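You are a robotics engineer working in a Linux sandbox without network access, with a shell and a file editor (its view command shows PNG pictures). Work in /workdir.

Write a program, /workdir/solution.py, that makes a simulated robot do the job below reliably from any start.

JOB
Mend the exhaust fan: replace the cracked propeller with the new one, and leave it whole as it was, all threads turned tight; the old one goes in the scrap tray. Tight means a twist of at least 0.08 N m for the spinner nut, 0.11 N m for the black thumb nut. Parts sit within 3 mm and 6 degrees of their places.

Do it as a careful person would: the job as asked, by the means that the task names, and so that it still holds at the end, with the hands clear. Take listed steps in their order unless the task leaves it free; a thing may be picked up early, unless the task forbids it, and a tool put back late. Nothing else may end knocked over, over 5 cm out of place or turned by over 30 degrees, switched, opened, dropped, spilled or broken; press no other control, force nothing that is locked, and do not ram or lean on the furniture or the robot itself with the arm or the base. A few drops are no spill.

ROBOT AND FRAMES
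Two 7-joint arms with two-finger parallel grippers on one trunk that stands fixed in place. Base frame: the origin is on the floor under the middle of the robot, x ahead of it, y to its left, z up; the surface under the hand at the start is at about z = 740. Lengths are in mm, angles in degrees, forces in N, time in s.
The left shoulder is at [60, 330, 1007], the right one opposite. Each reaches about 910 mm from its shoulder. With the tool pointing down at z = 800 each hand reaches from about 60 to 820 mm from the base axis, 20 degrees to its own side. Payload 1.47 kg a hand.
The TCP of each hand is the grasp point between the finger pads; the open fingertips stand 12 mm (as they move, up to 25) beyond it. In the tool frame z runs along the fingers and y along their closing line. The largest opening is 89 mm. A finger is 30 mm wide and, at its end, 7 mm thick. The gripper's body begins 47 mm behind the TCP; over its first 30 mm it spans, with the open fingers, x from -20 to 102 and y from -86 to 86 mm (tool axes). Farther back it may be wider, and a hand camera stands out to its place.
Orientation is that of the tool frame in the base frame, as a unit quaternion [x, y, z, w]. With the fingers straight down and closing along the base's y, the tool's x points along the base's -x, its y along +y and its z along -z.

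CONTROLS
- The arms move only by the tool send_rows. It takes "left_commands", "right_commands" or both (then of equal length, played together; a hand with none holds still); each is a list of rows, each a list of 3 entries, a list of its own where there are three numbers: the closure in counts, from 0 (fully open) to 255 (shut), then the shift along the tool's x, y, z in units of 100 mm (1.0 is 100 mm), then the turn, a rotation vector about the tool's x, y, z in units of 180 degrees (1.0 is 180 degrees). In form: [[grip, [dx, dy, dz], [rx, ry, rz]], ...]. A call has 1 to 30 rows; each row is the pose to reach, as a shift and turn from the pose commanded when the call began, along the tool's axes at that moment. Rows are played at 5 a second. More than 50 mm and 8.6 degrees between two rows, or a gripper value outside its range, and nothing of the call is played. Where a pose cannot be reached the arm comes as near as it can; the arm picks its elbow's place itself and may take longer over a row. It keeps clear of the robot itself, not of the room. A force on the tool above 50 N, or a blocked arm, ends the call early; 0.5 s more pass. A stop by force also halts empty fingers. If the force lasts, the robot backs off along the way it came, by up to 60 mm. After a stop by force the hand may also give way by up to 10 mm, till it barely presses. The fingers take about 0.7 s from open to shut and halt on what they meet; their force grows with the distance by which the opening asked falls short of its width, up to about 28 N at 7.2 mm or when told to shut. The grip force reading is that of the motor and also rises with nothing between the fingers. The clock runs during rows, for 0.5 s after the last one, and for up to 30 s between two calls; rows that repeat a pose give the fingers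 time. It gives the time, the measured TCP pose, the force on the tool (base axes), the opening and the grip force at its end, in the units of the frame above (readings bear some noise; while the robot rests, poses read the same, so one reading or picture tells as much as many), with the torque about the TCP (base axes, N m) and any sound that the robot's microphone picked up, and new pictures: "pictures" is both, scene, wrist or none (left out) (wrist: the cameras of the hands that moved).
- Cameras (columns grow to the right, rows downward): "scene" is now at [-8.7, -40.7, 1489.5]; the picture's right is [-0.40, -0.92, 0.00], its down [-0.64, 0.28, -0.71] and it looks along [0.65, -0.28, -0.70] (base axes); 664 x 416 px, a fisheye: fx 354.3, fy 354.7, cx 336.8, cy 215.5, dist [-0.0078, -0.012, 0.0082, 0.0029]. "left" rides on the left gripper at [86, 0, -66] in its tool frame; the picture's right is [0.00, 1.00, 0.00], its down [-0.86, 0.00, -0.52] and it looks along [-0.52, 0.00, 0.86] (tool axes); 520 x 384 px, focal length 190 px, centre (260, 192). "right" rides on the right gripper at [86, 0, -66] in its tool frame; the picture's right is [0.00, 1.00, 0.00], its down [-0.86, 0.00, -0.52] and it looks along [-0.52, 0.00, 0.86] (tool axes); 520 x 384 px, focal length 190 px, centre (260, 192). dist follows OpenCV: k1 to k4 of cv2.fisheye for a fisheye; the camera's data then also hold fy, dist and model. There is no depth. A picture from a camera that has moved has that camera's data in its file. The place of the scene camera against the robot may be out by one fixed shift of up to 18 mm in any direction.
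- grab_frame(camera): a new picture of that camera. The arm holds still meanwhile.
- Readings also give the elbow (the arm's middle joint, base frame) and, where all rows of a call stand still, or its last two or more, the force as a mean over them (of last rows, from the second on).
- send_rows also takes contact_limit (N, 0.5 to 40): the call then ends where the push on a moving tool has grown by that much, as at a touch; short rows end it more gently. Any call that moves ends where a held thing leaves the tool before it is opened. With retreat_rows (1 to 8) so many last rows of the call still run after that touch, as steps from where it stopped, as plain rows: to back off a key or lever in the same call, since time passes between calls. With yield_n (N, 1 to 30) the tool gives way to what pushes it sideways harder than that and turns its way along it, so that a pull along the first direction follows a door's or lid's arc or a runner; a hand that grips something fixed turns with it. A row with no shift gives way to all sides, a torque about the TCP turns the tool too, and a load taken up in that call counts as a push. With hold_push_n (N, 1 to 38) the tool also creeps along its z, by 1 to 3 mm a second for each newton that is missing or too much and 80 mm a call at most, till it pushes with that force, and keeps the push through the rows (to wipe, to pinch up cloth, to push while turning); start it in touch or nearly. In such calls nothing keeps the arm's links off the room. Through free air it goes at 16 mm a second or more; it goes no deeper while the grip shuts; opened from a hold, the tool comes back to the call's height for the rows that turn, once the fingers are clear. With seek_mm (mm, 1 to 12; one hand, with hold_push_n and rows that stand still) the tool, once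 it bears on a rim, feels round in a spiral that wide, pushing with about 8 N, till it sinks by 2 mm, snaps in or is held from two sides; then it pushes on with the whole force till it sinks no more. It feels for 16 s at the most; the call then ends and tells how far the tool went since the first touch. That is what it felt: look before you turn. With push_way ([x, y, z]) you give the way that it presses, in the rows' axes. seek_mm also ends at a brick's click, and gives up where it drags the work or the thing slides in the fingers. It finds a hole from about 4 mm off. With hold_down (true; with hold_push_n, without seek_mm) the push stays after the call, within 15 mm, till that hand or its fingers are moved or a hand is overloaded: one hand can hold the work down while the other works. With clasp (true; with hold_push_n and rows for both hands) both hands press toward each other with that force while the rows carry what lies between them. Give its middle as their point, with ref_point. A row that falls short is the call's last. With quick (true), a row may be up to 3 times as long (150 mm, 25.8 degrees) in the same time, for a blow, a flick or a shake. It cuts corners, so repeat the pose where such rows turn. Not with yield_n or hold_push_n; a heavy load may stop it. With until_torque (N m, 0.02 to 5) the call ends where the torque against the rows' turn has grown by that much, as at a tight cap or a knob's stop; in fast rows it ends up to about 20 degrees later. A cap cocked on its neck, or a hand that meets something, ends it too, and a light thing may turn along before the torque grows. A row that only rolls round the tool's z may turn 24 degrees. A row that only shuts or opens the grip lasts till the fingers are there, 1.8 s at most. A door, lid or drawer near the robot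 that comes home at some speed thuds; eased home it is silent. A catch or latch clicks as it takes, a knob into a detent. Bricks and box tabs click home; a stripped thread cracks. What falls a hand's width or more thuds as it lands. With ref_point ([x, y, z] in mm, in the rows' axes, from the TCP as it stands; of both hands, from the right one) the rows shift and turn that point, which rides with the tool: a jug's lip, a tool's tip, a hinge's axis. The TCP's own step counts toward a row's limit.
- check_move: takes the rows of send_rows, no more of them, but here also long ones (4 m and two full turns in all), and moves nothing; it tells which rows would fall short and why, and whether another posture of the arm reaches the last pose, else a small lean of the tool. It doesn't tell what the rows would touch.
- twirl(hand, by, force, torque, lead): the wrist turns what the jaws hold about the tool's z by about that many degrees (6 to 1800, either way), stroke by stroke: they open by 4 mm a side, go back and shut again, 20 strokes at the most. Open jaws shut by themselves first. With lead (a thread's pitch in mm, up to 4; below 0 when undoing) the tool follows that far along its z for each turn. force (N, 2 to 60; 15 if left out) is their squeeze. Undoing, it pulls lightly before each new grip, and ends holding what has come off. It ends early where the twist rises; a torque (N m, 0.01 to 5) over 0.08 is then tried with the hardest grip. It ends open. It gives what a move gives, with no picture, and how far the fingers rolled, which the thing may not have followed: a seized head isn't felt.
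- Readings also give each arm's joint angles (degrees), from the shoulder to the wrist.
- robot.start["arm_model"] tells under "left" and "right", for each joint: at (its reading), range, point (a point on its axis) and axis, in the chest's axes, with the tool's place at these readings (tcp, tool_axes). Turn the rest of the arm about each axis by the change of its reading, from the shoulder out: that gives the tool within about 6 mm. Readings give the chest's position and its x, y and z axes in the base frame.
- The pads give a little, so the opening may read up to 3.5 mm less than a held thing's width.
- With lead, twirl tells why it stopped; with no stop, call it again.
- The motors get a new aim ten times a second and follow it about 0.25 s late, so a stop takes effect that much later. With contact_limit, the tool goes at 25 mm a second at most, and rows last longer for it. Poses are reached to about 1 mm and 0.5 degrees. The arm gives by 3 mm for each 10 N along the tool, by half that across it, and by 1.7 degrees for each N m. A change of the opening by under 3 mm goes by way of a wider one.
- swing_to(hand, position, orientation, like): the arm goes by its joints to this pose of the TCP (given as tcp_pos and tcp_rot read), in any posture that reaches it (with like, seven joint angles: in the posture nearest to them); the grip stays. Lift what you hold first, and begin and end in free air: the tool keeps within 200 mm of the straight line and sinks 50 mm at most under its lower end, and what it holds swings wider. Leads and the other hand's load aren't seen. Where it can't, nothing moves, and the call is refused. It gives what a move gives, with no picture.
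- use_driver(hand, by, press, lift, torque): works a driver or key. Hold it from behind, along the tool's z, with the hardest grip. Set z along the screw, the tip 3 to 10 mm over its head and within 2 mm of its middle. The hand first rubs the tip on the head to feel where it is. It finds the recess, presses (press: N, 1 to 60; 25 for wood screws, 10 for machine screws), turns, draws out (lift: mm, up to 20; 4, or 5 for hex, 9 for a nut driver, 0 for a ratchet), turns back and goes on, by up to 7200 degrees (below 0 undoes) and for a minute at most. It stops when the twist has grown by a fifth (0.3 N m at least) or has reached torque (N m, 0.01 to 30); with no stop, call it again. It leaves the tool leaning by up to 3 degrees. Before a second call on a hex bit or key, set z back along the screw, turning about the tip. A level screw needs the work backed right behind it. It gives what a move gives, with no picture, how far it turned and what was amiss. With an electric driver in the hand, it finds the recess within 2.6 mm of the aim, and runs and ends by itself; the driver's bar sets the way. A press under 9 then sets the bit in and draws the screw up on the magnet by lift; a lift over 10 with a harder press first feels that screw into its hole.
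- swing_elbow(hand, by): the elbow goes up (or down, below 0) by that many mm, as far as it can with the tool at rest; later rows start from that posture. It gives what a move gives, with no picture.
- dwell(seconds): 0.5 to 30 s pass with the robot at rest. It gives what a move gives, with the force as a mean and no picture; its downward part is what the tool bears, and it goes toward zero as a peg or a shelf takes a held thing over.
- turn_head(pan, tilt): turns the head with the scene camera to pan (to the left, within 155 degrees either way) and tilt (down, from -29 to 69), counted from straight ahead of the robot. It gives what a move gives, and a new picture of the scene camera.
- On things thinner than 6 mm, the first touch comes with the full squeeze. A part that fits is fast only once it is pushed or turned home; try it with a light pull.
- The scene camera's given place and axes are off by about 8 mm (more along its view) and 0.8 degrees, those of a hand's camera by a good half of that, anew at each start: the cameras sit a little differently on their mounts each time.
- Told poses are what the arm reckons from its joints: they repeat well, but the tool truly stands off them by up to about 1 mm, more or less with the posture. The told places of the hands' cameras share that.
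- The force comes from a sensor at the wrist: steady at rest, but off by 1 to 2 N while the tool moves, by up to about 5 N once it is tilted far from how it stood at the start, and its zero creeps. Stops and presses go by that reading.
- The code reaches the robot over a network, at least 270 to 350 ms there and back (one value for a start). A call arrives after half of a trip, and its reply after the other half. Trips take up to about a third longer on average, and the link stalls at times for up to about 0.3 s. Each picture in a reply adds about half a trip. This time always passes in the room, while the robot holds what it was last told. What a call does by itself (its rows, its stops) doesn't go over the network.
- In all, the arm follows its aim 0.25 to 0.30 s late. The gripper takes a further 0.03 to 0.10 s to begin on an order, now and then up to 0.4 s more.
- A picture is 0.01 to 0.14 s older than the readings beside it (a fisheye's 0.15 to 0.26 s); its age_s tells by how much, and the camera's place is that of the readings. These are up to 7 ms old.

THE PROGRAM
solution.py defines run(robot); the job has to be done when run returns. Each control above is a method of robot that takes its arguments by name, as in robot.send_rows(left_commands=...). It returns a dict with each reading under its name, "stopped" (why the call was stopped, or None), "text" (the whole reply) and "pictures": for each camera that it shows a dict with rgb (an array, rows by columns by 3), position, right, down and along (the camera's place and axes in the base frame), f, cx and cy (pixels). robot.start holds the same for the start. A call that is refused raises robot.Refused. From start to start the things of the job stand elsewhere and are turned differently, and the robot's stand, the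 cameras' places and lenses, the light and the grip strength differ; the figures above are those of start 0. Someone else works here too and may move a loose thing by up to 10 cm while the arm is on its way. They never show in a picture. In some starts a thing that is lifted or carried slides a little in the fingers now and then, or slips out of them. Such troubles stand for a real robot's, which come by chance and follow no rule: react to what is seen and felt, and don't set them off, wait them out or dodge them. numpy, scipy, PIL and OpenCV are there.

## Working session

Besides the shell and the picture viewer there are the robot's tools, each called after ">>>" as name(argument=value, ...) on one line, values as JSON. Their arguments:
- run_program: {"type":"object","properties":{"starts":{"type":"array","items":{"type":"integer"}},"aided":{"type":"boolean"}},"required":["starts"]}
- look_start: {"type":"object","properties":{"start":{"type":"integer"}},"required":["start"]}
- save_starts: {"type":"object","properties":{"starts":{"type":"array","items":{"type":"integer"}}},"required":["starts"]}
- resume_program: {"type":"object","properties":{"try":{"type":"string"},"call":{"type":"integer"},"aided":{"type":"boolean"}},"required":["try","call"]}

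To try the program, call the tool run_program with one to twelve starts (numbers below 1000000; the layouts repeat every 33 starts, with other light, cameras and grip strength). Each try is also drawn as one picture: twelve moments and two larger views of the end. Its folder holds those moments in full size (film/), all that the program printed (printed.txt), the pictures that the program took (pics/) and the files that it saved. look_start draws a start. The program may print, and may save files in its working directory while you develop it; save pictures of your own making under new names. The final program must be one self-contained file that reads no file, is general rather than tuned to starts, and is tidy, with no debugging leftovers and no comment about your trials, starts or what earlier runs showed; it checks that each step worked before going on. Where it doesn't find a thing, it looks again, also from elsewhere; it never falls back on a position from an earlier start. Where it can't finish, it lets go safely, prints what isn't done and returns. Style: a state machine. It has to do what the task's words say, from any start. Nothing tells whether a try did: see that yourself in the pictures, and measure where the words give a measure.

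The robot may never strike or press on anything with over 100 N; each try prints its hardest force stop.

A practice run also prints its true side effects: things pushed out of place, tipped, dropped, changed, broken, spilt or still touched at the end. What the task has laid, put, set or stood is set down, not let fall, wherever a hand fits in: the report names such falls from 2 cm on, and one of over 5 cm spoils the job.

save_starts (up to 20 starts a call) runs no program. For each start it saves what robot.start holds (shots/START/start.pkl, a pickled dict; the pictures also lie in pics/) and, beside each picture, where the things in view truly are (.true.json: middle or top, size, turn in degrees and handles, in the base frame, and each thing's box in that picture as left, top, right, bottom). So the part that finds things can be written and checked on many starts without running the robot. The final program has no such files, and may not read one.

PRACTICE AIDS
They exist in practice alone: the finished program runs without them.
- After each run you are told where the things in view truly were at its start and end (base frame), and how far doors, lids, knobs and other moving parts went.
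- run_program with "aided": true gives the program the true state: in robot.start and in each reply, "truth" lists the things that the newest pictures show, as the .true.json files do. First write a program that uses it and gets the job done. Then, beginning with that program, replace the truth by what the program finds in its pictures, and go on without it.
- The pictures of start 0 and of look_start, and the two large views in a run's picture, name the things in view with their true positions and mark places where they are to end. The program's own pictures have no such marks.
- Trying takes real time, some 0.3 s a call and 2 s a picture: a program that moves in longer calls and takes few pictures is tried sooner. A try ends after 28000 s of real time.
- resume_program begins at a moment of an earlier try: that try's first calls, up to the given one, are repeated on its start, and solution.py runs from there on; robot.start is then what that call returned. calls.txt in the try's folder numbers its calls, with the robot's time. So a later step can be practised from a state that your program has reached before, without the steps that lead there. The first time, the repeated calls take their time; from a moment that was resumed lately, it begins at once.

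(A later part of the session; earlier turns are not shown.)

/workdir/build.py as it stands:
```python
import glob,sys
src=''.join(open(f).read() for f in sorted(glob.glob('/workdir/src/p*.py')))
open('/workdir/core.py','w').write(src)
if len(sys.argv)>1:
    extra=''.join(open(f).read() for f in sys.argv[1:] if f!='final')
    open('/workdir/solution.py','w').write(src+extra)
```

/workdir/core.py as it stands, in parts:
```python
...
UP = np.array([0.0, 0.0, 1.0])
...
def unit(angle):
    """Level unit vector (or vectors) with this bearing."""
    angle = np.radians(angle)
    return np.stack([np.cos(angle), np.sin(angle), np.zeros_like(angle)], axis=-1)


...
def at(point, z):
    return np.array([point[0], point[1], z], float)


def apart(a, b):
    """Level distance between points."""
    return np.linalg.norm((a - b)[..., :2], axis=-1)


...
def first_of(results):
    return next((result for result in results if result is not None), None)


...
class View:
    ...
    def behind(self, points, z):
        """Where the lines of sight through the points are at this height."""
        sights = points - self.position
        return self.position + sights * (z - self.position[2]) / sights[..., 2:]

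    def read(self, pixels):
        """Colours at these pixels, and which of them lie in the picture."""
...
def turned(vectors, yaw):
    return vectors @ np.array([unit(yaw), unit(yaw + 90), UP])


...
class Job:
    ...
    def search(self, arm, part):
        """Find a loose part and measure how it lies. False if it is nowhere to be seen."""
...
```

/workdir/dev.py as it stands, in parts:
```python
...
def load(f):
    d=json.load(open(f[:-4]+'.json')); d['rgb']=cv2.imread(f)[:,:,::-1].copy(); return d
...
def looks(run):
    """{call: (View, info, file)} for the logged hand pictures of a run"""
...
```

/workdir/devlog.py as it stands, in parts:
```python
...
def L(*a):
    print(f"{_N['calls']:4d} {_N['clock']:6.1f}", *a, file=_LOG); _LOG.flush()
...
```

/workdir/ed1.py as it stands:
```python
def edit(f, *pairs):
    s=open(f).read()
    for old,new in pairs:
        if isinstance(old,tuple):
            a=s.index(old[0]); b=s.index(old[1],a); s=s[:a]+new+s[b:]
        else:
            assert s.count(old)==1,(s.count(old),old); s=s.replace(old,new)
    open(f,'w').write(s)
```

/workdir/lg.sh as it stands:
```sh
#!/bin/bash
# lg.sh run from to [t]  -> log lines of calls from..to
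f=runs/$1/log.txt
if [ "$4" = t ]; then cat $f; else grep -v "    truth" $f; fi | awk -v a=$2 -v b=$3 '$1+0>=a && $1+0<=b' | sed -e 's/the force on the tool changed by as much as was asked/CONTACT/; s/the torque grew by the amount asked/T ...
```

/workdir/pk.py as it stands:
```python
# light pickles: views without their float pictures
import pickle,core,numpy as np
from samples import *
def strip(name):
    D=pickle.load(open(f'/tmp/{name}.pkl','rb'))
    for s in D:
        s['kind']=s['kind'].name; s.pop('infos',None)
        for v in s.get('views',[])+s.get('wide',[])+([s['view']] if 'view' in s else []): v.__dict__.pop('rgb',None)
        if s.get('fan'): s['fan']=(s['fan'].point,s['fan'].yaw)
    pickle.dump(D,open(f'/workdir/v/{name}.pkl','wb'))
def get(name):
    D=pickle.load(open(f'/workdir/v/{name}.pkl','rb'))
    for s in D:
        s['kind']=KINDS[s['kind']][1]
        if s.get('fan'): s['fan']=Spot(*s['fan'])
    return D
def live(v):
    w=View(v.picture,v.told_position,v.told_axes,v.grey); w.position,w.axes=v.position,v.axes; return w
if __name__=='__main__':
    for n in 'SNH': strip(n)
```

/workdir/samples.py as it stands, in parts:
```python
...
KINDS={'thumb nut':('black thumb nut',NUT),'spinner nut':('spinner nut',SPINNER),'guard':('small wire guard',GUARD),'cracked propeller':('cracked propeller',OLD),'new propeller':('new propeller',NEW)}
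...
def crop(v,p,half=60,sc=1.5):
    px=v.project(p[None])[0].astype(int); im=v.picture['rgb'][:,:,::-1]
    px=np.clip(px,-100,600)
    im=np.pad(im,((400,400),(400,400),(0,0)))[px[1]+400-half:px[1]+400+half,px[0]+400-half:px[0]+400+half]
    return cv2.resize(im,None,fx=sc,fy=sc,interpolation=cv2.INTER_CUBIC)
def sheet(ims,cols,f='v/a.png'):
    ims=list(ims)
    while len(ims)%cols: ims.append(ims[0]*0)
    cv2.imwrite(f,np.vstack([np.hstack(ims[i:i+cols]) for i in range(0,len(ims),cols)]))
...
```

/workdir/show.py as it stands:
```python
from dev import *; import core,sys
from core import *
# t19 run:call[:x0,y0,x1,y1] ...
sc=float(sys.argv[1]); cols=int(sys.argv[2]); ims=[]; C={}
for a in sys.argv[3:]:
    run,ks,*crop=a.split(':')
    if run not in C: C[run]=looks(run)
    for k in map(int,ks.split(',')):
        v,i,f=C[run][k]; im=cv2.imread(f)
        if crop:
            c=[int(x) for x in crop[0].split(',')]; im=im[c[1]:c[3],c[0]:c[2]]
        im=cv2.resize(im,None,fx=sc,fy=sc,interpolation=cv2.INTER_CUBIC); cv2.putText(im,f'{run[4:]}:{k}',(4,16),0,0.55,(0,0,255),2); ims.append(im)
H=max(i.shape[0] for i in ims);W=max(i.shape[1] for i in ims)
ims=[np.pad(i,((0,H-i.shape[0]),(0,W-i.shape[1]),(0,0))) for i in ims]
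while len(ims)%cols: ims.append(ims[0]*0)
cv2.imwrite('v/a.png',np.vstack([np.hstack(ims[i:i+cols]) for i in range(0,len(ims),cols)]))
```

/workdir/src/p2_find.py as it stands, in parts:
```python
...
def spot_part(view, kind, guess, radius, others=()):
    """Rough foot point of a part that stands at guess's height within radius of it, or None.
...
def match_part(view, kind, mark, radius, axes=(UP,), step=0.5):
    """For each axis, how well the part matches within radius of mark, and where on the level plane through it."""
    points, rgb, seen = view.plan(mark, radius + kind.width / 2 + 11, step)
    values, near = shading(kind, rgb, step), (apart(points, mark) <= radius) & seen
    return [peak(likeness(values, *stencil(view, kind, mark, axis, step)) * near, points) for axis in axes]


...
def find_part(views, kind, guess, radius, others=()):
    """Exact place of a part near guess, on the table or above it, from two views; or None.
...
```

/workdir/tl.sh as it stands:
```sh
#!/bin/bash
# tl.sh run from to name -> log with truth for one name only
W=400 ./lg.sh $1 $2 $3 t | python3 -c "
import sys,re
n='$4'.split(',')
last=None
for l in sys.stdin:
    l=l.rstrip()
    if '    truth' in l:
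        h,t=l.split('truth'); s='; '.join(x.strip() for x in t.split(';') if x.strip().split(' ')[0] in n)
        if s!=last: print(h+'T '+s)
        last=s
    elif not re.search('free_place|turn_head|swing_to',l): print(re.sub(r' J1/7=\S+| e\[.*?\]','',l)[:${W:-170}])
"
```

```bash
cd /workdir && n=$(grep "DROPPED" runs/021_start9/log.txt | tail -1 | awk '{print $1}'); echo $n; W=150 ./tl.sh 021_start9 $n $((n+14)) nut | sed 's/ Tz[-0-9.]*//' | cut -c1-140; python3 show.py 0.75 3 021_start9:$((n+3)),$((n+4)),$((n+5)),$((n+6)),$((n+7)),$((n+8))
```

```text
329
 329  984.6   move r n4 <[284.7 107.3 770.2] 242.7 22> F[-0.4 0.1 -0.4] w20.3
 329  984.6 OFFER right f 54.00
 329  984.6 DROPPED thumb nut [4.4 45.9 850.1] 22.0
 330  990.9   look r n24 <[689.8 -76.5 851.6] 203.6 22> F[-0.5 0.0 -0.1] w0.0
 330  990.9 TROUBLE offer Trouble('the thumb nut has left the fingers')
 330  990.9 RECOVER
 331  992.7   set_grip r n3 <[689.8 -76.5 851.5] 203.6 22> F[-0.3 0.0 0.0] w30.7
 331  992.7 RETRIEVE thumb nut1
 331  992.7 SEARCH right thumb nut1
 331  992.7 MEASURE right thumb nut1 [626.4 -48.6 740.0] ([564.8 75.6 804.0])
 332  995.1     T nut 565 76 810 y96.0; nut 623 -45 826 y-24.0
 332  995.1   look r n8 <[612.7 -48.8 851.7] 188.0 0> F[-0.3 0.1 -0.4] w30.7
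 333  999.5   look r n17 <[630.6 -61.4 851.3] 288.1 0> F[-0.4 0.1 -0.2] w30.7
 333  999.5     find_part(thumb nut, [626.4 -48.6 740.0], 40, ([564.8 75.6 804.0])) -> None
 333  999.5     find_part(thumb nut, [626.4 -48.6 740.0], 150, ([564.8 75.6 804.0])) -> None
 334 1003.9   look r n15 <[560.6 -15.8 850.5] 206.3 0> F[-0.2 0.2 -0.1] w30.7
 334 1003.9     find_part(thumb nut, [626.4 -48.6 740.0], 40, ([564.8 75.6 804.0])) -> None
 334 1003.9     find_part(thumb nut, [626.4 -48.6 740.0], 40, ([564.8 75.6 804.0])) -> None
 334 1003.9     find_part(thumb nut, [626.4 -48.6 740.0], 150, ([564.8 75.6 804.0])) -> None
 334 1003.9     find_part(thumb nut, [626.4 -48.6 740.0], 150, ([564.8 75.6 804.0])) -> None
 335 1007.5   look r n9 <[612.2 -120.0 851.3] 206.3 0> F[-0.2 0.4 -0.3] w30.7
 335 1007.5     find_part(thumb nut, [626.4 -48.6 740.0], 40, ([564.8 75.6 804.0])) -> None
 335 1007.5     find_part(thumb nut, [626.4 -48.6 740.0], 40, ([564.8 75.6 804.0])) -> None
 335 1007.5     find_part(thumb nut, [626.4 -48.6 740.0], 40, ([564.8 75.6 804.0])) -> None
 335 1007.5     find_part(thumb nut, [626.4 -48.6 740.0], 150, ([564.8 75.6 804.0])) -> None
 335 1007.5     find_part(thumb nut, [626.4 -48.6 740.0], 150, ([564.8 75.6 804.0])) -> None
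 335 1007.5     find_part(thumb nut, [626.4 -48.6 740.0], 150, ([564.8 75.6 804.0])) -> None
 336 1011.7   look r n8 <[653.5 -34.9 852.8] 206.3 0> F[-0.5 0.4 0.0] w30.7
 336 1011.7     find_part(thumb nut, [626.4 -48.6 740.0], 40, ([564.8 75.6 804.0])) -> None
 336 1011.7     find_part(thumb nut, [626.4 -48.6 740.0], 40, ([564.8 75.6 804.0])) -> None
 336 1011.7     find_part(thumb nut, [626.4 -48.6 740.0], 40, ([564.8 75.6 804.0])) -> None
 336 1011.7     find_part(thumb nut, [626.4 -48.6 740.0], 40, ([564.8 75.6 804.0])) -> None
 336 1011.7     find_part(thumb nut, [626.4 -48.6 740.0], 150, ([564.8 75.6 804.0])) -> None
 336 1011.7     find_part(thumb nut, [626.4 -48.6 740.0], 150, ([564.8 75.6 804.0])) -> None
 336 1011.7     find_part(thumb nut, [626.4 -48.6 740.0], 150, ([564.8 75.6 804.0])) -> None
 336 1011.7     find_part(thumb nut, [626.4 -48.6 740.0], 150, ([564.8 75.6 804.0])) -> None
 337 1017.4   look r n16 <[610.8 -16.8 857.5] 116.6 0> F[0.0 0.5 -0.1] w30.7
 337 1017.4     find_part(thumb nut, [626.4 -48.6 740.0], 40, ([564.8 75.6 804.0])) -> None
 337 1017.4     find_part(thumb nut, [626.4 -48.6 740.0], 40, ([564.8 75.6 804.0])) -> None
 337 1017.4     find_part(thumb nut, [626.4 -48.6 740.0], 40, ([564.8 75.6 804.0])) -> None
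 337 1017.4     find_part(thumb nut, [626.4 -48.6 740.0], 40, ([564.8 75.6 804.0])) -> None
 337 1017.4     find_part(thumb nut, [626.4 -48.6 740.0], 40, ([564.8 75.6 804.0])) -> None
 337 1017.4     find_part(thumb nut, [626.4 -48.6 740.0], 150, ([564.8 75.6 804.0])) -> None
 337 1017.4     find_part(thumb nut, [626.4 -48.6 740.0], 150, ([564.8 75.6 804.0])) -> None
 337 1017.4     find_part(thumb nut, [626.4 -48.6 740.0], 150, ([564.8 75.6 804.0])) -> None
 337 1017.4     find_part(thumb nut, [626.4 -48.6 740.0], 150, ([564.8 75.6 804.0])) -> None
 337 1017.4     find_part(thumb nut, [626.4 -48.6 740.0], 150, ([564.8 75.6 804.0])) -> None
 338 1024.3   look r n16 <[628.5 -47.0 924.2] 206.5 0> F[-0.2 0.6 0.0] w30.7
 338 1024.3 MEASURE right thumb nut1 [707.4 -116.1 810.0] ([564.8 75.6 804.0])
 339 1029.2   look r n19 <[707.1 -135.1 870.7] 88.7 0> F[-0.1 0.7 -0.1] w30.7
 340 1032.6   look r n12 <[719.6 -127.4 869.5] 148.7 0> F[0.2 0.3 0.2] w30.7
 340 1032.6     find_part(thumb nut, [707.4 -116.1 810.0], 40, ([564.8 75.6 804.0])) -> None
 340 1032.6     find_part(thumb nut, [707.4 -116.1 810.0], 150, ([564.8 75.6 804.0])) -> None
 341 1036.1   look r n8 <[724.8 -148.8 855.9] 118.9 0> F[-0.2 0.4 -0.2] w30.7
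 341 1036.1     find_part(thumb nut, [707.4 -116.1 810.0], 40, ([564.8 75.6 804.0])) -> None
 341 1036.1     find_part(thumb nut, [707.4 -116.1 810.0], 40, ([564.8 75.6 804.0])) -> None
 341 1036.1     find_part(thumb nut, [707.4 -116.1 810.0], 150, ([564.8 75.6 804.0])) -> None
 341 1036.1     find_part(thumb nut, [707.4 -116.1 810.0], 150, ([564.8 75.6 804.0])) -> None
 342 1041.3   look r n14 <[643.7 -83.8 892.5] 198.1 0> F[-0.5 0.5 -0.2] w30.7
 342 1041.3     find_part(thumb nut, [707.4 -116.1 810.0], 40, ([564.8 75.6 804.0])) -> None
 342 1041.3     find_part(thumb nut, [707.4 -116.1 810.0], 40, ([564.8 75.6 804.0])) -> None
 342 1041.3     find_part(thumb nut, [707.4 -116.1 810.0], 40, ([564.8 75.6 804.0])) -> None
 342 1041.3     find_part(thumb nut, [707.4 -116.1 810.0], 150, ([564.8 75.6 804.0])) -> None
 342 1041.3     find_part(thumb nut, [707.4 -116.1 810.0], 150, ([564.8 75.6 804.0])) -> None
 342 1041.3     find_part(thumb nut, [707.4 -116.1 810.0], 150, ([564.8 75.6 804.0])) -> None
 343 1046.2   look r n8 <[676.0 -178.8 892.8] 198.1 0> F[-0.3 0.1 -0.2] w30.7
 343 1046.2     find_part(thumb nut, [707.4 -116.1 810.0], 40, ([564.8 75.6 804.0])) -> None
 343 1046.2     find_part(thumb nut, [707.4 -116.1 810.0], 40, ([564.8 75.6 804.0])) -> None
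 343 1046.2     find_part(thumb nut, [707.4 -116.1 810.0], 40, ([564.8 75.6 804.0])) -> None
 343 1046.2     find_part(thumb nut, [707.4 -116.1 810.0], 40, ([564.8 75.6 804.0])) -> None
 343 1046.2     find_part(thumb nut, [707.4 -116.1 810.0], 150, ([564.8 75.6 804.0])) -> None
 343 1046.2     find_part(thumb nut, [707.4 -116.1 810.0], 150, ([564.8 75.6 804.0])) -> None
 343 1046.2     find_part(thumb nut, [707.4 -116.1 810.0], 150, ([564.8 75.6 804.0])) -> None
 343 1046.2     find_part(thumb nut, [707.4 -116.1 810.0], 150, ([564.8 75.6 804.0])) -> None
```

View /workdir/v/a.png

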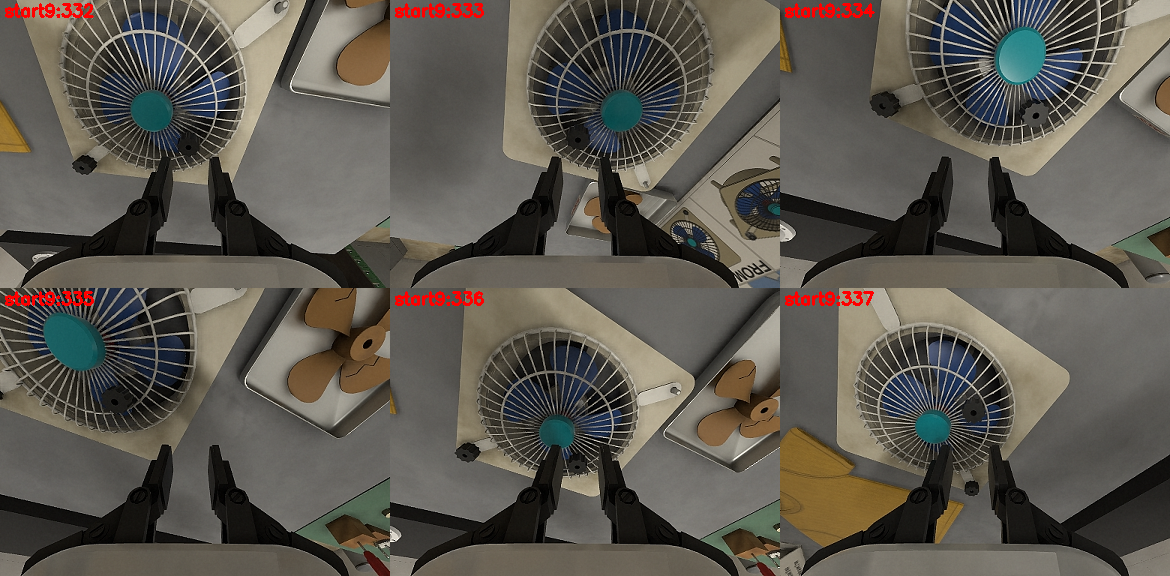

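```bash
cd /workdir && python3 build.py && cat > t32.py <<'E'
# nuts on or near the guard: collect samples from the drop runs
from pk import *
import glob,re,pickle
out=[]
for run in sorted(r[5:] for r in glob.glob('runs/019_*')+glob.glob('runs/02[01]_*')):
    V=pickle.load(open(f'runs/{run}/views.pkl','rb')); L=open(f'runs/{run}/log.txt').read().split('\n'); A=None; lost=False; seen=[]
    for i,l in enumerate(L):
        if ' RETRIEVE ' in l: lost=True
        m=re.search(r'^\s*(\d+) .*MEASURE \w+ (thumb nut|spinner nut|guard|cracked propeller|new propeller)\d? \[(.*?)\] \((.*)\)',l)
        if not m or not lost: continue
        lost=False
        c=int(m[1]); ks=[]
        for l2 in L[i+1:]:
            if ' look ' in l2: ks.append(int(l2.split()[0]))
            if re.search('MEASURE|FETCH|-> True|-> False|CLEAR',l2): break
        tn,kind=KINDS[m[2]]; g=np.array([float(x) for x in m[3].split()])
        tw=[np.array([float(x) for x in t.split()]) for t in re.findall(r'\[(.*?)\]',m[4])]
        T=[t for k in ks if k in V for t in V[k]['truth'] or [] if t['name']==tn and all(apart(np.array(t['centre']),w)>8 for w in tw)]
        if not T: print(run,c,kind.name,'no truth'); continue
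        t=min(T,key=lambda t:apart(np.array(t['centre']),g))
        if any(np.linalg.norm(np.array(t['centre'])-q)<2 for q in seen): continue
        seen.append(np.array(t['centre']))
        A=A or looks(run); views=[A[k][0] for k in ks[:6] if k in A]
        for v in views: v.__dict__.pop('rgb',None)
        F=[f for k in V for f in V[k]['truth'] or [] if f['name']=='exhaust fan' and k<c+8]
        out.append(dict(run=run,kind=kind.name,truth=t,p=np.array(t['centre']),views=views,guess=g,twins=tw,ks=ks,fan=(at(F[-1]['centre'],802),F[-1]['yaw']+225)))
pickle.dump(out,open('v/D.pkl','wb')); print(len(out))
E
python3 t32.py; cat > t33.py <<'E'
from pk import *
import sys,time,collections,itertools
CH={'thumb nut':6,'spinner nut':8,'guard':15,'cracked propeller':13,'new propeller':13}
n=0;bad=0;used=[]
for i,s in enumerate(get('D')):
    kind=s['kind']
    if len(sys.argv)>1 and sys.argv[1] not in kind.name: continue
    views=[live(v) for v in s['views']]; sp=None; n+=1
    for j in range(1,len(views)):
        sp=first_of(find_part([o,views[j]],kind,s['guess'],r,s['twins']) for r in (40,150) for o in views[:j])
        if sp: break
    h=f"{i} {s['run']} {kind.name[:6]} rel {np.round(turned(s['p']-at(s['fan'].point,0),-s['fan'].yaw-45))} tilt {s['truth'].get('tilt',0)} views {j+1}/{len(views)}"
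    if sp is None: print(h,'NONE'); bad+=1; continue
    used.append(j+1)
    e=sp.point+CH[kind.name]*sp.axis-s['p']; tl=math.degrees(math.acos(sp.axis[2]))
    if np.linalg.norm(e)>3 or j>2: print(h,'->',round(tl),'err',np.round(e,1))
print(n,'bad',bad,'mean views',np.mean(used))
E
python3 t33.py
```

```text
020_start1 86 thumb nut no truth
020_start1 115 guard no truth
020_start1 163 spinner nut no truth
020_start1 174 spinner nut no truth
020_start1 207 cracked propeller no truth
020_start12 89 thumb nut no truth
020_start12 116 guard no truth
020_start12 174 cracked propeller no truth
020_start17 69 thumb nut no truth
020_start17 99 guard no truth
020_start17 149 spinner nut no truth
020_start17 196 new propeller no truth
020_start17 239 spinner nut no truth
020_start17 303 thumb nut no truth
020_start18 67 thumb nut no truth
020_start18 96 guard no truth
020_start18 158 cracked propeller no truth
020_start2 69 thumb nut no truth
020_start20 74 guard no truth
020_start20 122 spinner nut no truth
020_start20 140 cracked propeller no truth
020_start4 34 thumb nut no truth
020_start4 47 thumb nut no truth
020_start4 115 thumb nut no truth
020_start4 125 thumb nut no truth
020_start4 155 guard no truth
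020_start4 202 spinner nut no truth
020_start4 248 new propeller no truth
020_start4 276 spinner nut no truth
020_start5 84 thumb nut no truth
020_start5 94 thumb nut no truth
020_start5 139 guard no truth
020_start5 201 cracked propeller no truth
020_start5 243 new propeller no truth
020_start5 253 new propeller no truth
020_start5 296 spinner nut no truth
020_start5 359 guard no truth
020_start6 34 thumb nut no truth
020_start6 45 thumb nut no truth
020_start6 102 guard no truth
020_start6 154 spinner nut no truth
020_start6 186 cracked propeller no truth
020_start7 34 thumb nut no truth
020_start7 96 guard no truth
020_start7 142 spinner nut no truth
020_start7 175 cracked propeller no truth
020_start8 34 thumb nut no truth
020_start8 141 cracked propeller no truth
020_start8 183 new propeller no truth
020_start8 226 spinner nut no truth
020_start8 292 guard no truth
020_start8 334 thumb nut no truth
020_start9 101 guard no truth
020_start9 159 cracked propeller no truth
74
12 021_start10 thumb  rel [-50.  82. 808.] tilt 180 views 5/5 -> 0 err [ 0.3 -0.8 -0.4]
19 021_start12 spinne rel [ 64.  66. 810.] tilt 0 views 2/1 NONE
22 021_start13 guard rel [  1.   0. 817.] tilt 0 views 2/3 -> 18 err [-0.9 -2.9  0.9]
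26 021_start13 spinne rel [ 43.  17. 749.] tilt 160 views 5/5 -> 90 err [-1.7 -3.8  2.3]
28 021_start16 thumb  rel [ 86. -86. 815.] tilt 0 views 2/1 NONE
30 021_start16 spinne rel [ -1.  -0. 809.] tilt 0 views 2/1 NONE
34 021_start18 thumb  rel [-86.  86. 815.] tilt 0 views 2/2 NONE
46 021_start19 thumb  rel [106. 125. 746.] tilt 0 views 2/1 NONE
48 021_start2 guard rel [143. -32. 796.] tilt 30 views 2/3 -> 34 err [ 2.8 -0.2  1.3]
52 021_start2 thumb  rel [-60.  93. 808.] tilt 0 views 5/5 -> 0 err [ 1.1  0.2 -0.7]
54 021_start20 spinne rel [ 21. -48. 748.] tilt 180 views 6/6 NONE
55 021_start20 cracke rel [-15.  19. 791.] tilt 45 views 4/4 -> 38 err [ 0.  -1.6 -0.9]
62 021_start7 guard rel [ -1.  -1. 817.] tilt 0 views 2/4 -> 34 err [-4.9 -3.5  2.2]
73 021_start9 thumb  rel [ 27.  34. 826.] tilt 0 views 6/6 NONE
74 bad 7 mean views 2.1791044776119404
```

```bash
cd /workdir && python3 - <<'E'
from ed1 import edit
edit('t32.py',("""            if ' look ' in l2: ks.append(int(l2.split()[0]))
            if re.search('MEASURE|FETCH|-> True|-> False|CLEAR',l2): break
""","""            if re.search('MEASURE|FETCH|-> True|-> False|CLEAR',l2): ks=[k for k in V if c<k<=int(l2.split()[0])]; break
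"""))
E
python3 t32.py; python3 t33.py
```

```text
124
17 020_start17 thumb  rel [-38.  53. 826.] tilt 0 views 5/5 -> 0 err [-0.7  0.8 -0.4]
19 020_start17 spinne rel [173. -58. 748.] tilt 0 views 2/2 -> 90 err [-3.1  2.1  3.3]
29 020_start20 cracke rel [-11.   2. 808.] tilt 53 views 3/3 -> 38 err [  9.6 -11.7 -19.7]
39 020_start5 cracke rel [ -1.  -0. 780.] tilt 0 views 2/2 -> 0 err [-0.7  0.7  3.3]
57 020_start8 thumb  rel [113. -68. 750.] tilt 90 views 4/4 -> 90 err [ 0.7 -0.5  0.1]
59 020_start9 cracke rel [  0.   0. 780.] tilt 0 views 2/2 -> 0 err [-0.8  1.6  3.6]
62 021_start10 thumb  rel [-50.  82. 808.] tilt 180 views 5/5 -> 0 err [ 0.3 -0.8 -0.4]
69 021_start12 spinne rel [ 64.  66. 810.] tilt 0 views 2/2 -> 90 err [ 2.2 -0.1 -2.8]
72 021_start13 guard rel [  1.   0. 817.] tilt 0 views 2/3 -> 18 err [-0.9 -2.9  0.9]
76 021_start13 spinne rel [ 43.  17. 749.] tilt 160 views 5/5 -> 90 err [-1.7 -3.8  2.3]
98 021_start2 guard rel [143. -32. 796.] tilt 30 views 2/3 -> 34 err [ 2.8 -0.2  1.3]
102 021_start2 thumb  rel [-60.  93. 808.] tilt 0 views 5/5 -> 0 err [ 1.1  0.2 -0.7]
104 021_start20 spinne rel [ 21. -48. 748.] tilt 180 views 6/6 NONE
105 021_start20 cracke rel [-15.  19. 791.] tilt 45 views 4/4 -> 38 err [ 0.  -1.6 -0.9]
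112 021_start7 guard rel [ -1.  -1. 817.] tilt 0 views 2/4 -> 34 err [-4.9 -3.5  2.2]
123 021_start9 thumb  rel [ 27.  34. 826.] tilt 0 views 6/6 NONE
124 bad 2 mean views 2.2049180327868854
```

```bash
cd /workdir && cat > t34.py <<'E'
from pk import *
import sys
D=get('D'); ims=[]
for i in map(int,sys.argv[1:]):
    s=D[i]; kind=s['kind']; row=[]
    for v in s['views'][:4]:
        v=live(v); half=int(1.3*190*max(kind.span,22)/np.linalg.norm(v.position-s['p']))+6
        im=cv2.resize(crop(v,s['p'],half,1),(140,140),interpolation=cv2.INTER_CUBIC); cv2.putText(im,str(i),(4,16),0,0.55,(0,0,255),2); row.append(im)
        if kind.pitch:
            o=[]
            for z in (740,810):
                f=spot_part(v,kind,at(s['guess'],z),150,s['twins']); 
                o.append(None if f is None else round(apart(f,v.behind(s['p'],z+kind.mark))))
            axes=[UP,-UP]+list(unit(np.arange(0.,360,12)))
            m=[x[0] for x in match_part(v,kind,s['p'],3,axes)]
            print(i,'spot miss',o,'match up %.2f down %.2f lying %.2f'%(m[0],m[1],max(m[2:])))
    ims+=row+[row[0]*0]*(4-len(row))
sheet(ims,8)
E
python3 t34.py 17 123 62 102 19 69 72 112 104 76
```

```text
17 spot miss [None, 3] match up 0.69 down 0.69 lying 0.64
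17 spot miss [None, 139] match up 0.60 down 0.60 lying 0.53
17 spot miss [None, 131] match up 0.51 down 0.51 lying 0.47
17 spot miss [None, None] match up 0.54 down 0.54 lying 0.49
123 spot miss [167, 115] match up 0.50 down 0.50 lying 0.49
123 spot miss [None, 139] match up 0.50 down 0.50 lying 0.45
123 spot miss [None, 136] match up 0.18 down 0.18 lying 0.23
123 spot miss [None, 125] match up 0.39 down 0.39 lying 0.34
62 spot miss [54, 140] match up 0.57 down 0.57 lying 0.55
62 spot miss [None, 131] match up 0.73 down 0.73 lying 0.62
62 spot miss [None, None] match up 0.63 down 0.63 lying 0.54
62 spot miss [2, 130] match up 0.72 down 0.72 lying 0.56
102 spot miss [14, 2] match up 0.82 down 0.82 lying 0.77
102 spot miss [None, 72] match up 0.61 down 0.61 lying 0.62
102 spot miss [47, 132] match up 0.09 down 0.09 lying 0.11
102 spot miss [None, None] match up 0.68 down 0.68 lying 0.56
19 spot miss [1, None] match up 0.85 down 0.70 lying 0.89
19 spot miss [1, None] match up 0.91 down 0.76 lying 0.92
69 spot miss [None, 1] match up 0.92 down 0.75 lying 0.90
69 spot miss [None, 2] match up 0.84 down 0.70 lying 0.91
104 spot miss [0, None] match up 0.67 down 0.60 lying 0.74
104 spot miss [None, None] match up 0.00 down 0.00 lying 0.00
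104 spot miss [None, None] match up 0.00 down 0.00 lying 0.00
104 spot miss [None, None] match up 0.45 down 0.47 lying 0.54
76 spot miss [4, None] match up 0.55 down 0.52 lying 0.61
76 spot miss [None, None] match up 0.04 down 0.05 lying 0.05
76 spot miss [3, None] match up 0.60 down 0.56 lying 0.64
76 spot miss [2, None] match up 0.65 down 0.57 lying 0.72
```

View /workdir/v/a.png

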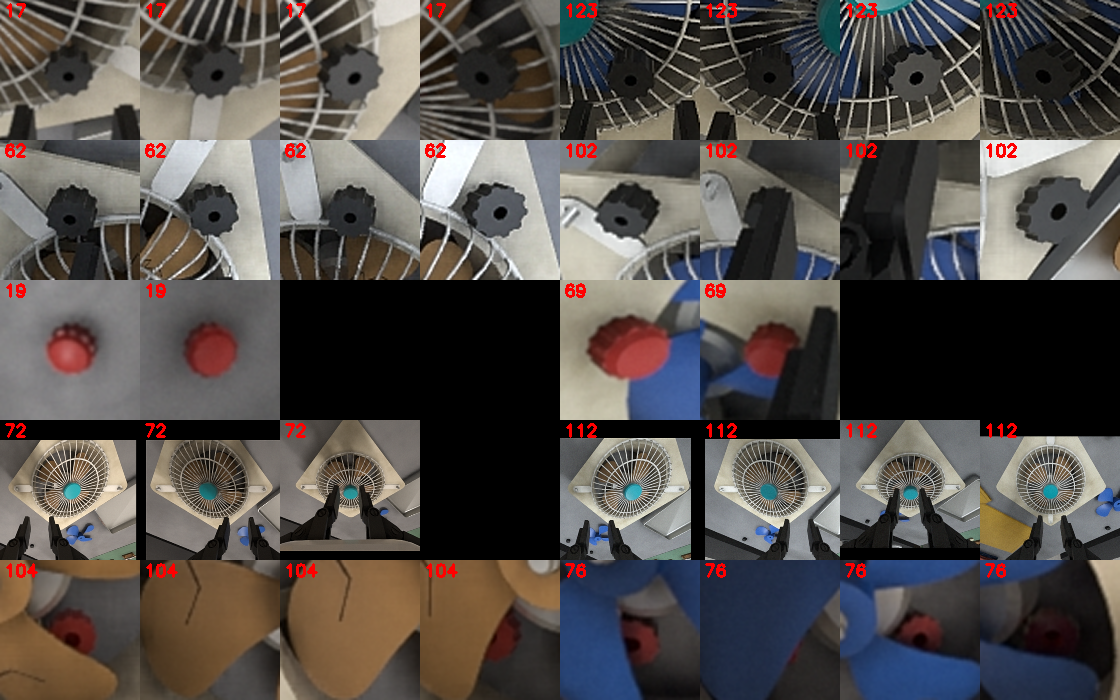

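```bash
cd /workdir && ls && wc -l src/*.py && cat build.py && cat src/p0_head.py src/p1_view.py
```

```text
build.py
core.py
dev.py
dev1.py
devlog.py
ed1.py
ex1.py
ex10.py
ex11.py
ex2.py
ex3.py
ex4.py
ex5.py
ex6.py
ex7.py
ex8.py
ex9.py
lg.sh
lib0.py
mk_samples.py
mont.py
pics
pk.py
reg1.py
runs
samples.py
shots
show.py
solution.py
src
src_v1
src_v2
src_v3
start0
t1.py
t10.py
t11.py
t12.py
t13.py
t14.py
t15.py
t16.py
t17.py
t18.py
t19.py
t2.py
t20.py
t21.py
t22.py
t23.py
t24.py
t25.py
t26.py
t27.py
t28.py
t29.py
t3.py
t30.py
t31.py
t32.py
t33.py
t34.py
t4.py
t5.py
t6.py
t7.py
t8.py
t9.py
tl.sh
tools_list.py
v
   27 src/p0_head.py
  281 src/p1_view.py
  411 src/p2_find.py
  302 src/p3_arm.py
  796 src/p4_job.py
 1817 total
import glob,sys
src=''.join(open(f).read() for f in sorted(glob.glob('/workdir/src/p*.py')))
open('/workdir/core.py','w').write(src)
if len(sys.argv)>1:
    extra=''.join(open(f).read() for f in sys.argv[1:] if f!='final')
    open('/workdir/solution.py','w').write(src+extra)
"""Mend the exhaust fan: swap the cracked propeller for the new one.

Lengths are in mm, angles in degrees and forces in N, all in the robot's base frame.
"""
import math
from collections import Counter
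from contextlib import suppress
from dataclasses import dataclass, field, replace
from enum import Enum
from functools import lru_cache
from itertools import product

import cv2
import numpy as np
from scipy.optimize import least_squares
from scipy.spatial.transform import Rotation

UP = np.array([0.0, 0.0, 1.0])

# The fan and the things round it. Heights of the fan's features are given above the floor.
TABLE_Z = 740.0
PLATE_Z, PLATE_HALF, PLATE_CORNER = 802.0, 105.0, 14.0
STUD_RADIUS, STUD_TOP = 121.6, 813.0
DUCT_RADIUS, LEG_OFFSET, STRUT_TOP, MOTOR_RADIUS, MOTOR_TOP, SHAFT_TOP = 80.0, 88.0, 747.0, 33.0, 763.0, 804.0
GUARD_RING, TAB_HALF, TAB_THICKNESS = 87.5, 7.5, 2.0
TRAY_HALF, TRAY_FLOOR, TRAY_RIM = 95.0, 744.0, 765.0


# ---------------------------------------------------------------- geometry

def unit(angle):
    """Level unit vector (or vectors) with this bearing."""
    angle = np.radians(angle)
    return np.stack([np.cos(angle), np.sin(angle), np.zeros_like(angle)], axis=-1)


def bearing(vector):
    return math.degrees(math.atan2(vector[1], vector[0]))


def wrap(angle, period=360.0):
    return (angle + period / 2) % period - period / 2


def at(point, z):
    return np.array([point[0], point[1], z], float)


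def apart(a, b):
    """Level distance between points."""
    return np.linalg.norm((a - b)[..., :2], axis=-1)


def tilted(tilt, way):
    """The direction that lies so far off the upright, toward this bearing."""
    return math.cos(math.radians(tilt)) * UP + math.sin(math.radians(tilt)) * unit(way)


CIRCLE = unit(np.arange(0.0, 360.0, 7.5))


def hoop(axis):
    """Unit vectors all round an axis."""
    across = np.cross(axis, UP if abs(axis[2]) < 0.99 else unit(0.0))
    return CIRCLE[:, :2] @ np.array([across, np.cross(axis, across)]) / np.linalg.norm(across)


def first_of(results):
    return next((result for result in results if result is not None), None)


@dataclass
class Spot:
    """Where a thing is: a point on its axis, how it is turned, and where its axis points."""
    point: np.ndarray
    yaw: float = 0.0
    axis: np.ndarray = field(default_factory=UP.copy)

    @property
    def upright(self):
        return self.axis[2] > 0.99


# ---------------------------------------------------------------- pictures

def ramp(value, low, high):
    return np.clip((value - low) / (high - low), 0.0, 1.0)


def shares(rgb):
    """Each colour channel against the mean of the three, and that mean (1 is the table's)."""
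    level = rgb.mean(axis=-1)
    share = rgb / (level[..., None] + 0.04)
    return share[..., 0], share[..., 1], share[..., 2], level


def cream(rgb):
    r, g, b, level = shares(rgb)
    return ramp(r - b, 0.05, 0.10) * ramp(r - b, 0.42, 0.30) * ramp(level, 0.62, 0.82)


def teal(rgb):
    r, g, b, level = shares(rgb)
    glare = ramp(level, 0.9, 1.5)
    return ramp(g - r, 0.35 - 0.31 * glare, 0.65 - 0.55 * glare) * ramp(b - g, 0.35 - 0.22 * glare, 0.20 - 0.12 * glare)


def blue(rgb):
    r, g, b, _ = shares(rgb)
    return ramp(b - r, 0.22, 0.42) * ramp(b - g, 0.15, 0.28)


def brown(rgb):
    r, g, b, _ = shares(rgb)
    return ramp(r - g, 0.16, 0.26) * ramp(r - g, 0.85, 0.65) * ramp(b, 0.30, 0.42) * ramp(g - b, 0.08, 0.16)


def red(rgb):
    r, g, b, _ = shares(rgb)
    return ramp(r - g, 0.45, 0.80) * ramp(g - b, 0.30, 0.15)


def black(rgb):
    r, _, b, level = shares(rgb)
    return ramp(level, 0.62, 0.48) * ramp(abs(r - b), 0.40, 0.25)


def dark(rgb):
    r, _, b, level = shares(rgb)
    return ramp(level, 0.90, 0.76) * ramp(abs(r - b), 0.30, 0.18)


def white(rgb):
    r, _, b, level = shares(rgb)
    return ramp(level, 1.15, 1.35) * ramp(r - b, 0.13, 0.08)


def table_colour(rgb):
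    """The colour of the grey that fills most of a picture."""
    pixels = rgb[::3, ::3].reshape(-1, 3).astype(np.float32) + 1
    level = pixels.mean(axis=1)
    grey = pixels[(np.ptp(pixels, axis=1) < 0.18 * level) & (level > 50) & (level < 180)]
    if len(grey) < 200:
        return np.full(3, 120.0, np.float32)
    level = grey.mean(axis=1, keepdims=True)
    return np.median(grey / level, axis=0) * np.median(level)


class View:
    """A picture, scaled so that the table reads (1, 1, 1), with the pose of its camera."""

    def __init__(self, picture, position=None, axes=None, grey=None):
        self.picture = picture
        self.grey = table_colour(picture["rgb"]) if grey is None else grey
        self.rgb = picture["rgb"].astype(np.float32) / self.grey.astype(np.float32)
        self.told_position = np.array(picture["position"] if position is None else position, float)
        self.told_axes = np.array([picture[k] for k in ("right", "down", "along")] if axes is None else axes, float)
        self.position, self.axes = self.told_position, self.told_axes

    def remount(self, error):
        """Apply a mounting error: a shift and a turn, both in the camera's own axes."""
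        self.position = self.told_position + error[:3] @ self.told_axes
        self.axes = cv2.Rodrigues(np.radians(error[3:]))[0].T @ self.told_axes
        return self

    def project(self, points):
        q = (points - self.position) @ self.axes.T
        p = self.picture
        if p.get("model") == "fisheye":
            radius = np.hypot(q[..., 0], q[..., 1]) + 1e-9
            angle = np.arctan2(radius, q[..., 2])
            scale = angle * np.polyval([*p["dist"][::-1], 1.0], angle ** 2) / radius
        else:
            scale = 1.0 / np.maximum(q[..., 2], 1e-3)
        return np.stack([p["cx"] - 0.5 + p["f"] * q[..., 0] * scale,
                         p["cy"] - 0.5 + p.get("fy", p["f"]) * q[..., 1] * scale], axis=-1)

    def behind(self, points, z):
        """Where the lines of sight through the points are at this height."""
        sights = points - self.position
        return self.position + sights * (z - self.position[2]) / sights[..., 2:]

    def read(self, pixels):
        """Colours at these pixels, and which of them lie in the picture."""
        pixels = np.clip(pixels, -10, 10000).astype(np.float32)
        flat = pixels.reshape(-1, pixels.shape[-2], 2)
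        rgb = cv2.remap(self.rgb, flat, None, cv2.INTER_LINEAR, borderMode=cv2.BORDER_REPLICATE)
        rows, columns = self.rgb.shape[:2]
        seen = (pixels >= 0).all(axis=-1) & (pixels[..., 0] <= columns - 1) & (pixels[..., 1] <= rows - 1)
        return rgb.reshape(*pixels.shape[:-1], 3), seen

    def share(self, colour, points):
        """How much of this colour lies at those of the points that are in the picture."""
        rgb, seen = self.read(self.project(points))
        return float(colour(rgb)[seen].mean()) if seen.any() else 0.0

    def plan(self, centre, half, step, yaw=0.0):
        """The level plane through centre as seen from above: points, colours, in-picture mask."""
        x, y = grid(half, step, -yaw)
        points = np.stack([x, y, np.zeros_like(x)], axis=-1) + centre
        return (points, *self.read(self.project(points)))

    def edges(self, points, normals, reach, border):
        """Look along each normal for an edge that border(inner, outer) likes.

        Gives the edges' pixels, their normals in the picture and which points had one.
        """
        pixels = self.project(points)
        along = self.project(points + 0.5 * np.cross(UP, normals)) - pixels
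        across = np.stack([along[:, 1], -along[:, 0]], axis=1)
        across *= np.sign(((self.project(points + 0.5 * normals) - pixels) * across).sum(axis=1))[:, None]
        across /= np.linalg.norm(across, axis=1, keepdims=True) + 1e-9
        ticks = np.arange(-reach - 2.0, reach + 2.01, 0.5)
        rgb, seen = self.read(pixels[:, None] + ticks[:, None] * across[:, None])
        slope = np.linalg.norm(rgb[:, 5:-3] - rgb[:, 3:-5], axis=-1)
        fit = border(rgb[:, :-8], rgb[:, 8:]) * seen[:, :-8] * seen[:, 8:]
        ticks = ticks[4:-4]
        score = slope * fit * (1 - 0.4 * (ticks / reach) ** 2)
        index, best = np.arange(len(points)), score.argmax(axis=1)
        near = np.clip(best[:, None] + np.arange(-3, 4), 0, len(ticks) - 1)
        weight = np.maximum(slope[index[:, None], near] - 0.4 * slope[index, best, None], 0) + 1e-9
        offset = (weight * ticks[near]).sum(axis=1) / weight.sum(axis=1)
        return pixels + offset[:, None] * across, across, (score[index, best] > 0.025) & (fit[index, best] > 0.3)


def crossing(views, points):
    """Where the lines of sight through the points meet, and by how much they miss each other."""
    sights = [point - view.position for view, point in zip(views, points)]
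    across = [np.eye(3) - np.outer(sight, sight) / (sight @ sight) for sight in sights]
    meeting = np.linalg.pinv(sum(across)) @ sum(plane @ point for plane, point in zip(across, points))
    return meeting, sum(np.linalg.norm(plane @ (meeting - point)) for plane, point in zip(across, points))


def fit_outline(views, outline, start, spread, border, reaches):
    """Fit outline(values, view) -> (points, normals) to the edges in the views.

    spread says how far each value may lie from its start; reaches are the search widths in
    pixels, round by round. Gives the values and which points of the outline an edge agrees with.
    """
    start, spread = np.array(start, float), np.array(spread, float)
    values = start

    def misses(trial):
        return np.concatenate([((view.project(outline(trial, view)[0]) - pixels) * across).sum(axis=1)
                               for view, (pixels, across, _) in zip(views, found)])

    for reach in reaches:
        found = [view.edges(*outline(values, view), reach, border) for view in views]
        usable = np.concatenate([f[2] for f in found])
        scale = max(0.35, reach / 8)

        def residuals(trial):
            miss = misses(trial)[usable] / scale
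            return np.concatenate([np.sign(miss) * np.sqrt(np.log1p(miss ** 2)), (trial - start) / spread])

        values = least_squares(residuals, values, method="lm", xtol=1e-5, ftol=1e-4, max_nfev=40 * len(start)).x
    return values, usable & (abs(misses(values)) < 0.9)


def rounded_square(half, corner, spacing):
    """Points and outward normals of a square with round corners, about the origin."""
    run = np.linspace(corner - half, half - corner, round(2 * (half - corner) / spacing) + 1)
    bend = np.array([22.5, 45.0, 67.5])
    points, normals = [], []
    for side in (0.0, 90.0, 180.0, 270.0):
        out, on = unit(side), unit(side + 90)
        points += [half * out + run[:, None] * on, (half - corner) * (out + on) + corner * unit(side + bend)]
        normals += [np.tile(out, (len(run), 1)), unit(side + bend)]
    return np.concatenate(points), np.concatenate(normals)


def turned(vectors, yaw):
    return vectors @ np.array([unit(yaw), unit(yaw + 90), UP])


def match(values, kernel):
    """Sum of the values under kernel, with the kernel's middle on each cell."""
    return cv2.filter2D(values.astype(np.float32), -1, kernel.astype(np.float32), borderType=cv2.BORDER_CONSTANT)


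def likeness(values, pattern, window):
    """Correlation of the values with a pattern, inside the window, with their middle on each cell."""
    window = window / window.sum()
    pattern = pattern - (pattern * window).sum()
    variance = np.maximum(match(values ** 2, window) - match(values, window) ** 2, 0) + 0.0016
    return match(values, pattern * window) / np.sqrt(variance * (pattern ** 2 * window).sum())


def disc(cells):
    return cv2.getStructuringElement(cv2.MORPH_ELLIPSE, (2 * round(cells) + 1,) * 2)


def grid(half, step, yaw=0.0):
    """Coordinates of a square grid's cells in axes turned by yaw."""
    ticks = np.arange(-round(half / step), round(half / step) + 1) * step
    x, y = np.meshgrid(ticks, ticks, indexing="ij")
    c, s = unit(yaw)[:2]
    return c * x + s * y, c * y - s * x


def contrast(inside, outside):
    return inside / inside.sum() - outside / outside.sum()


def peak(score, points):
    index = np.unravel_index(score.argmax(), score.shape)
    return float(score[index]), points[index].copy()
```

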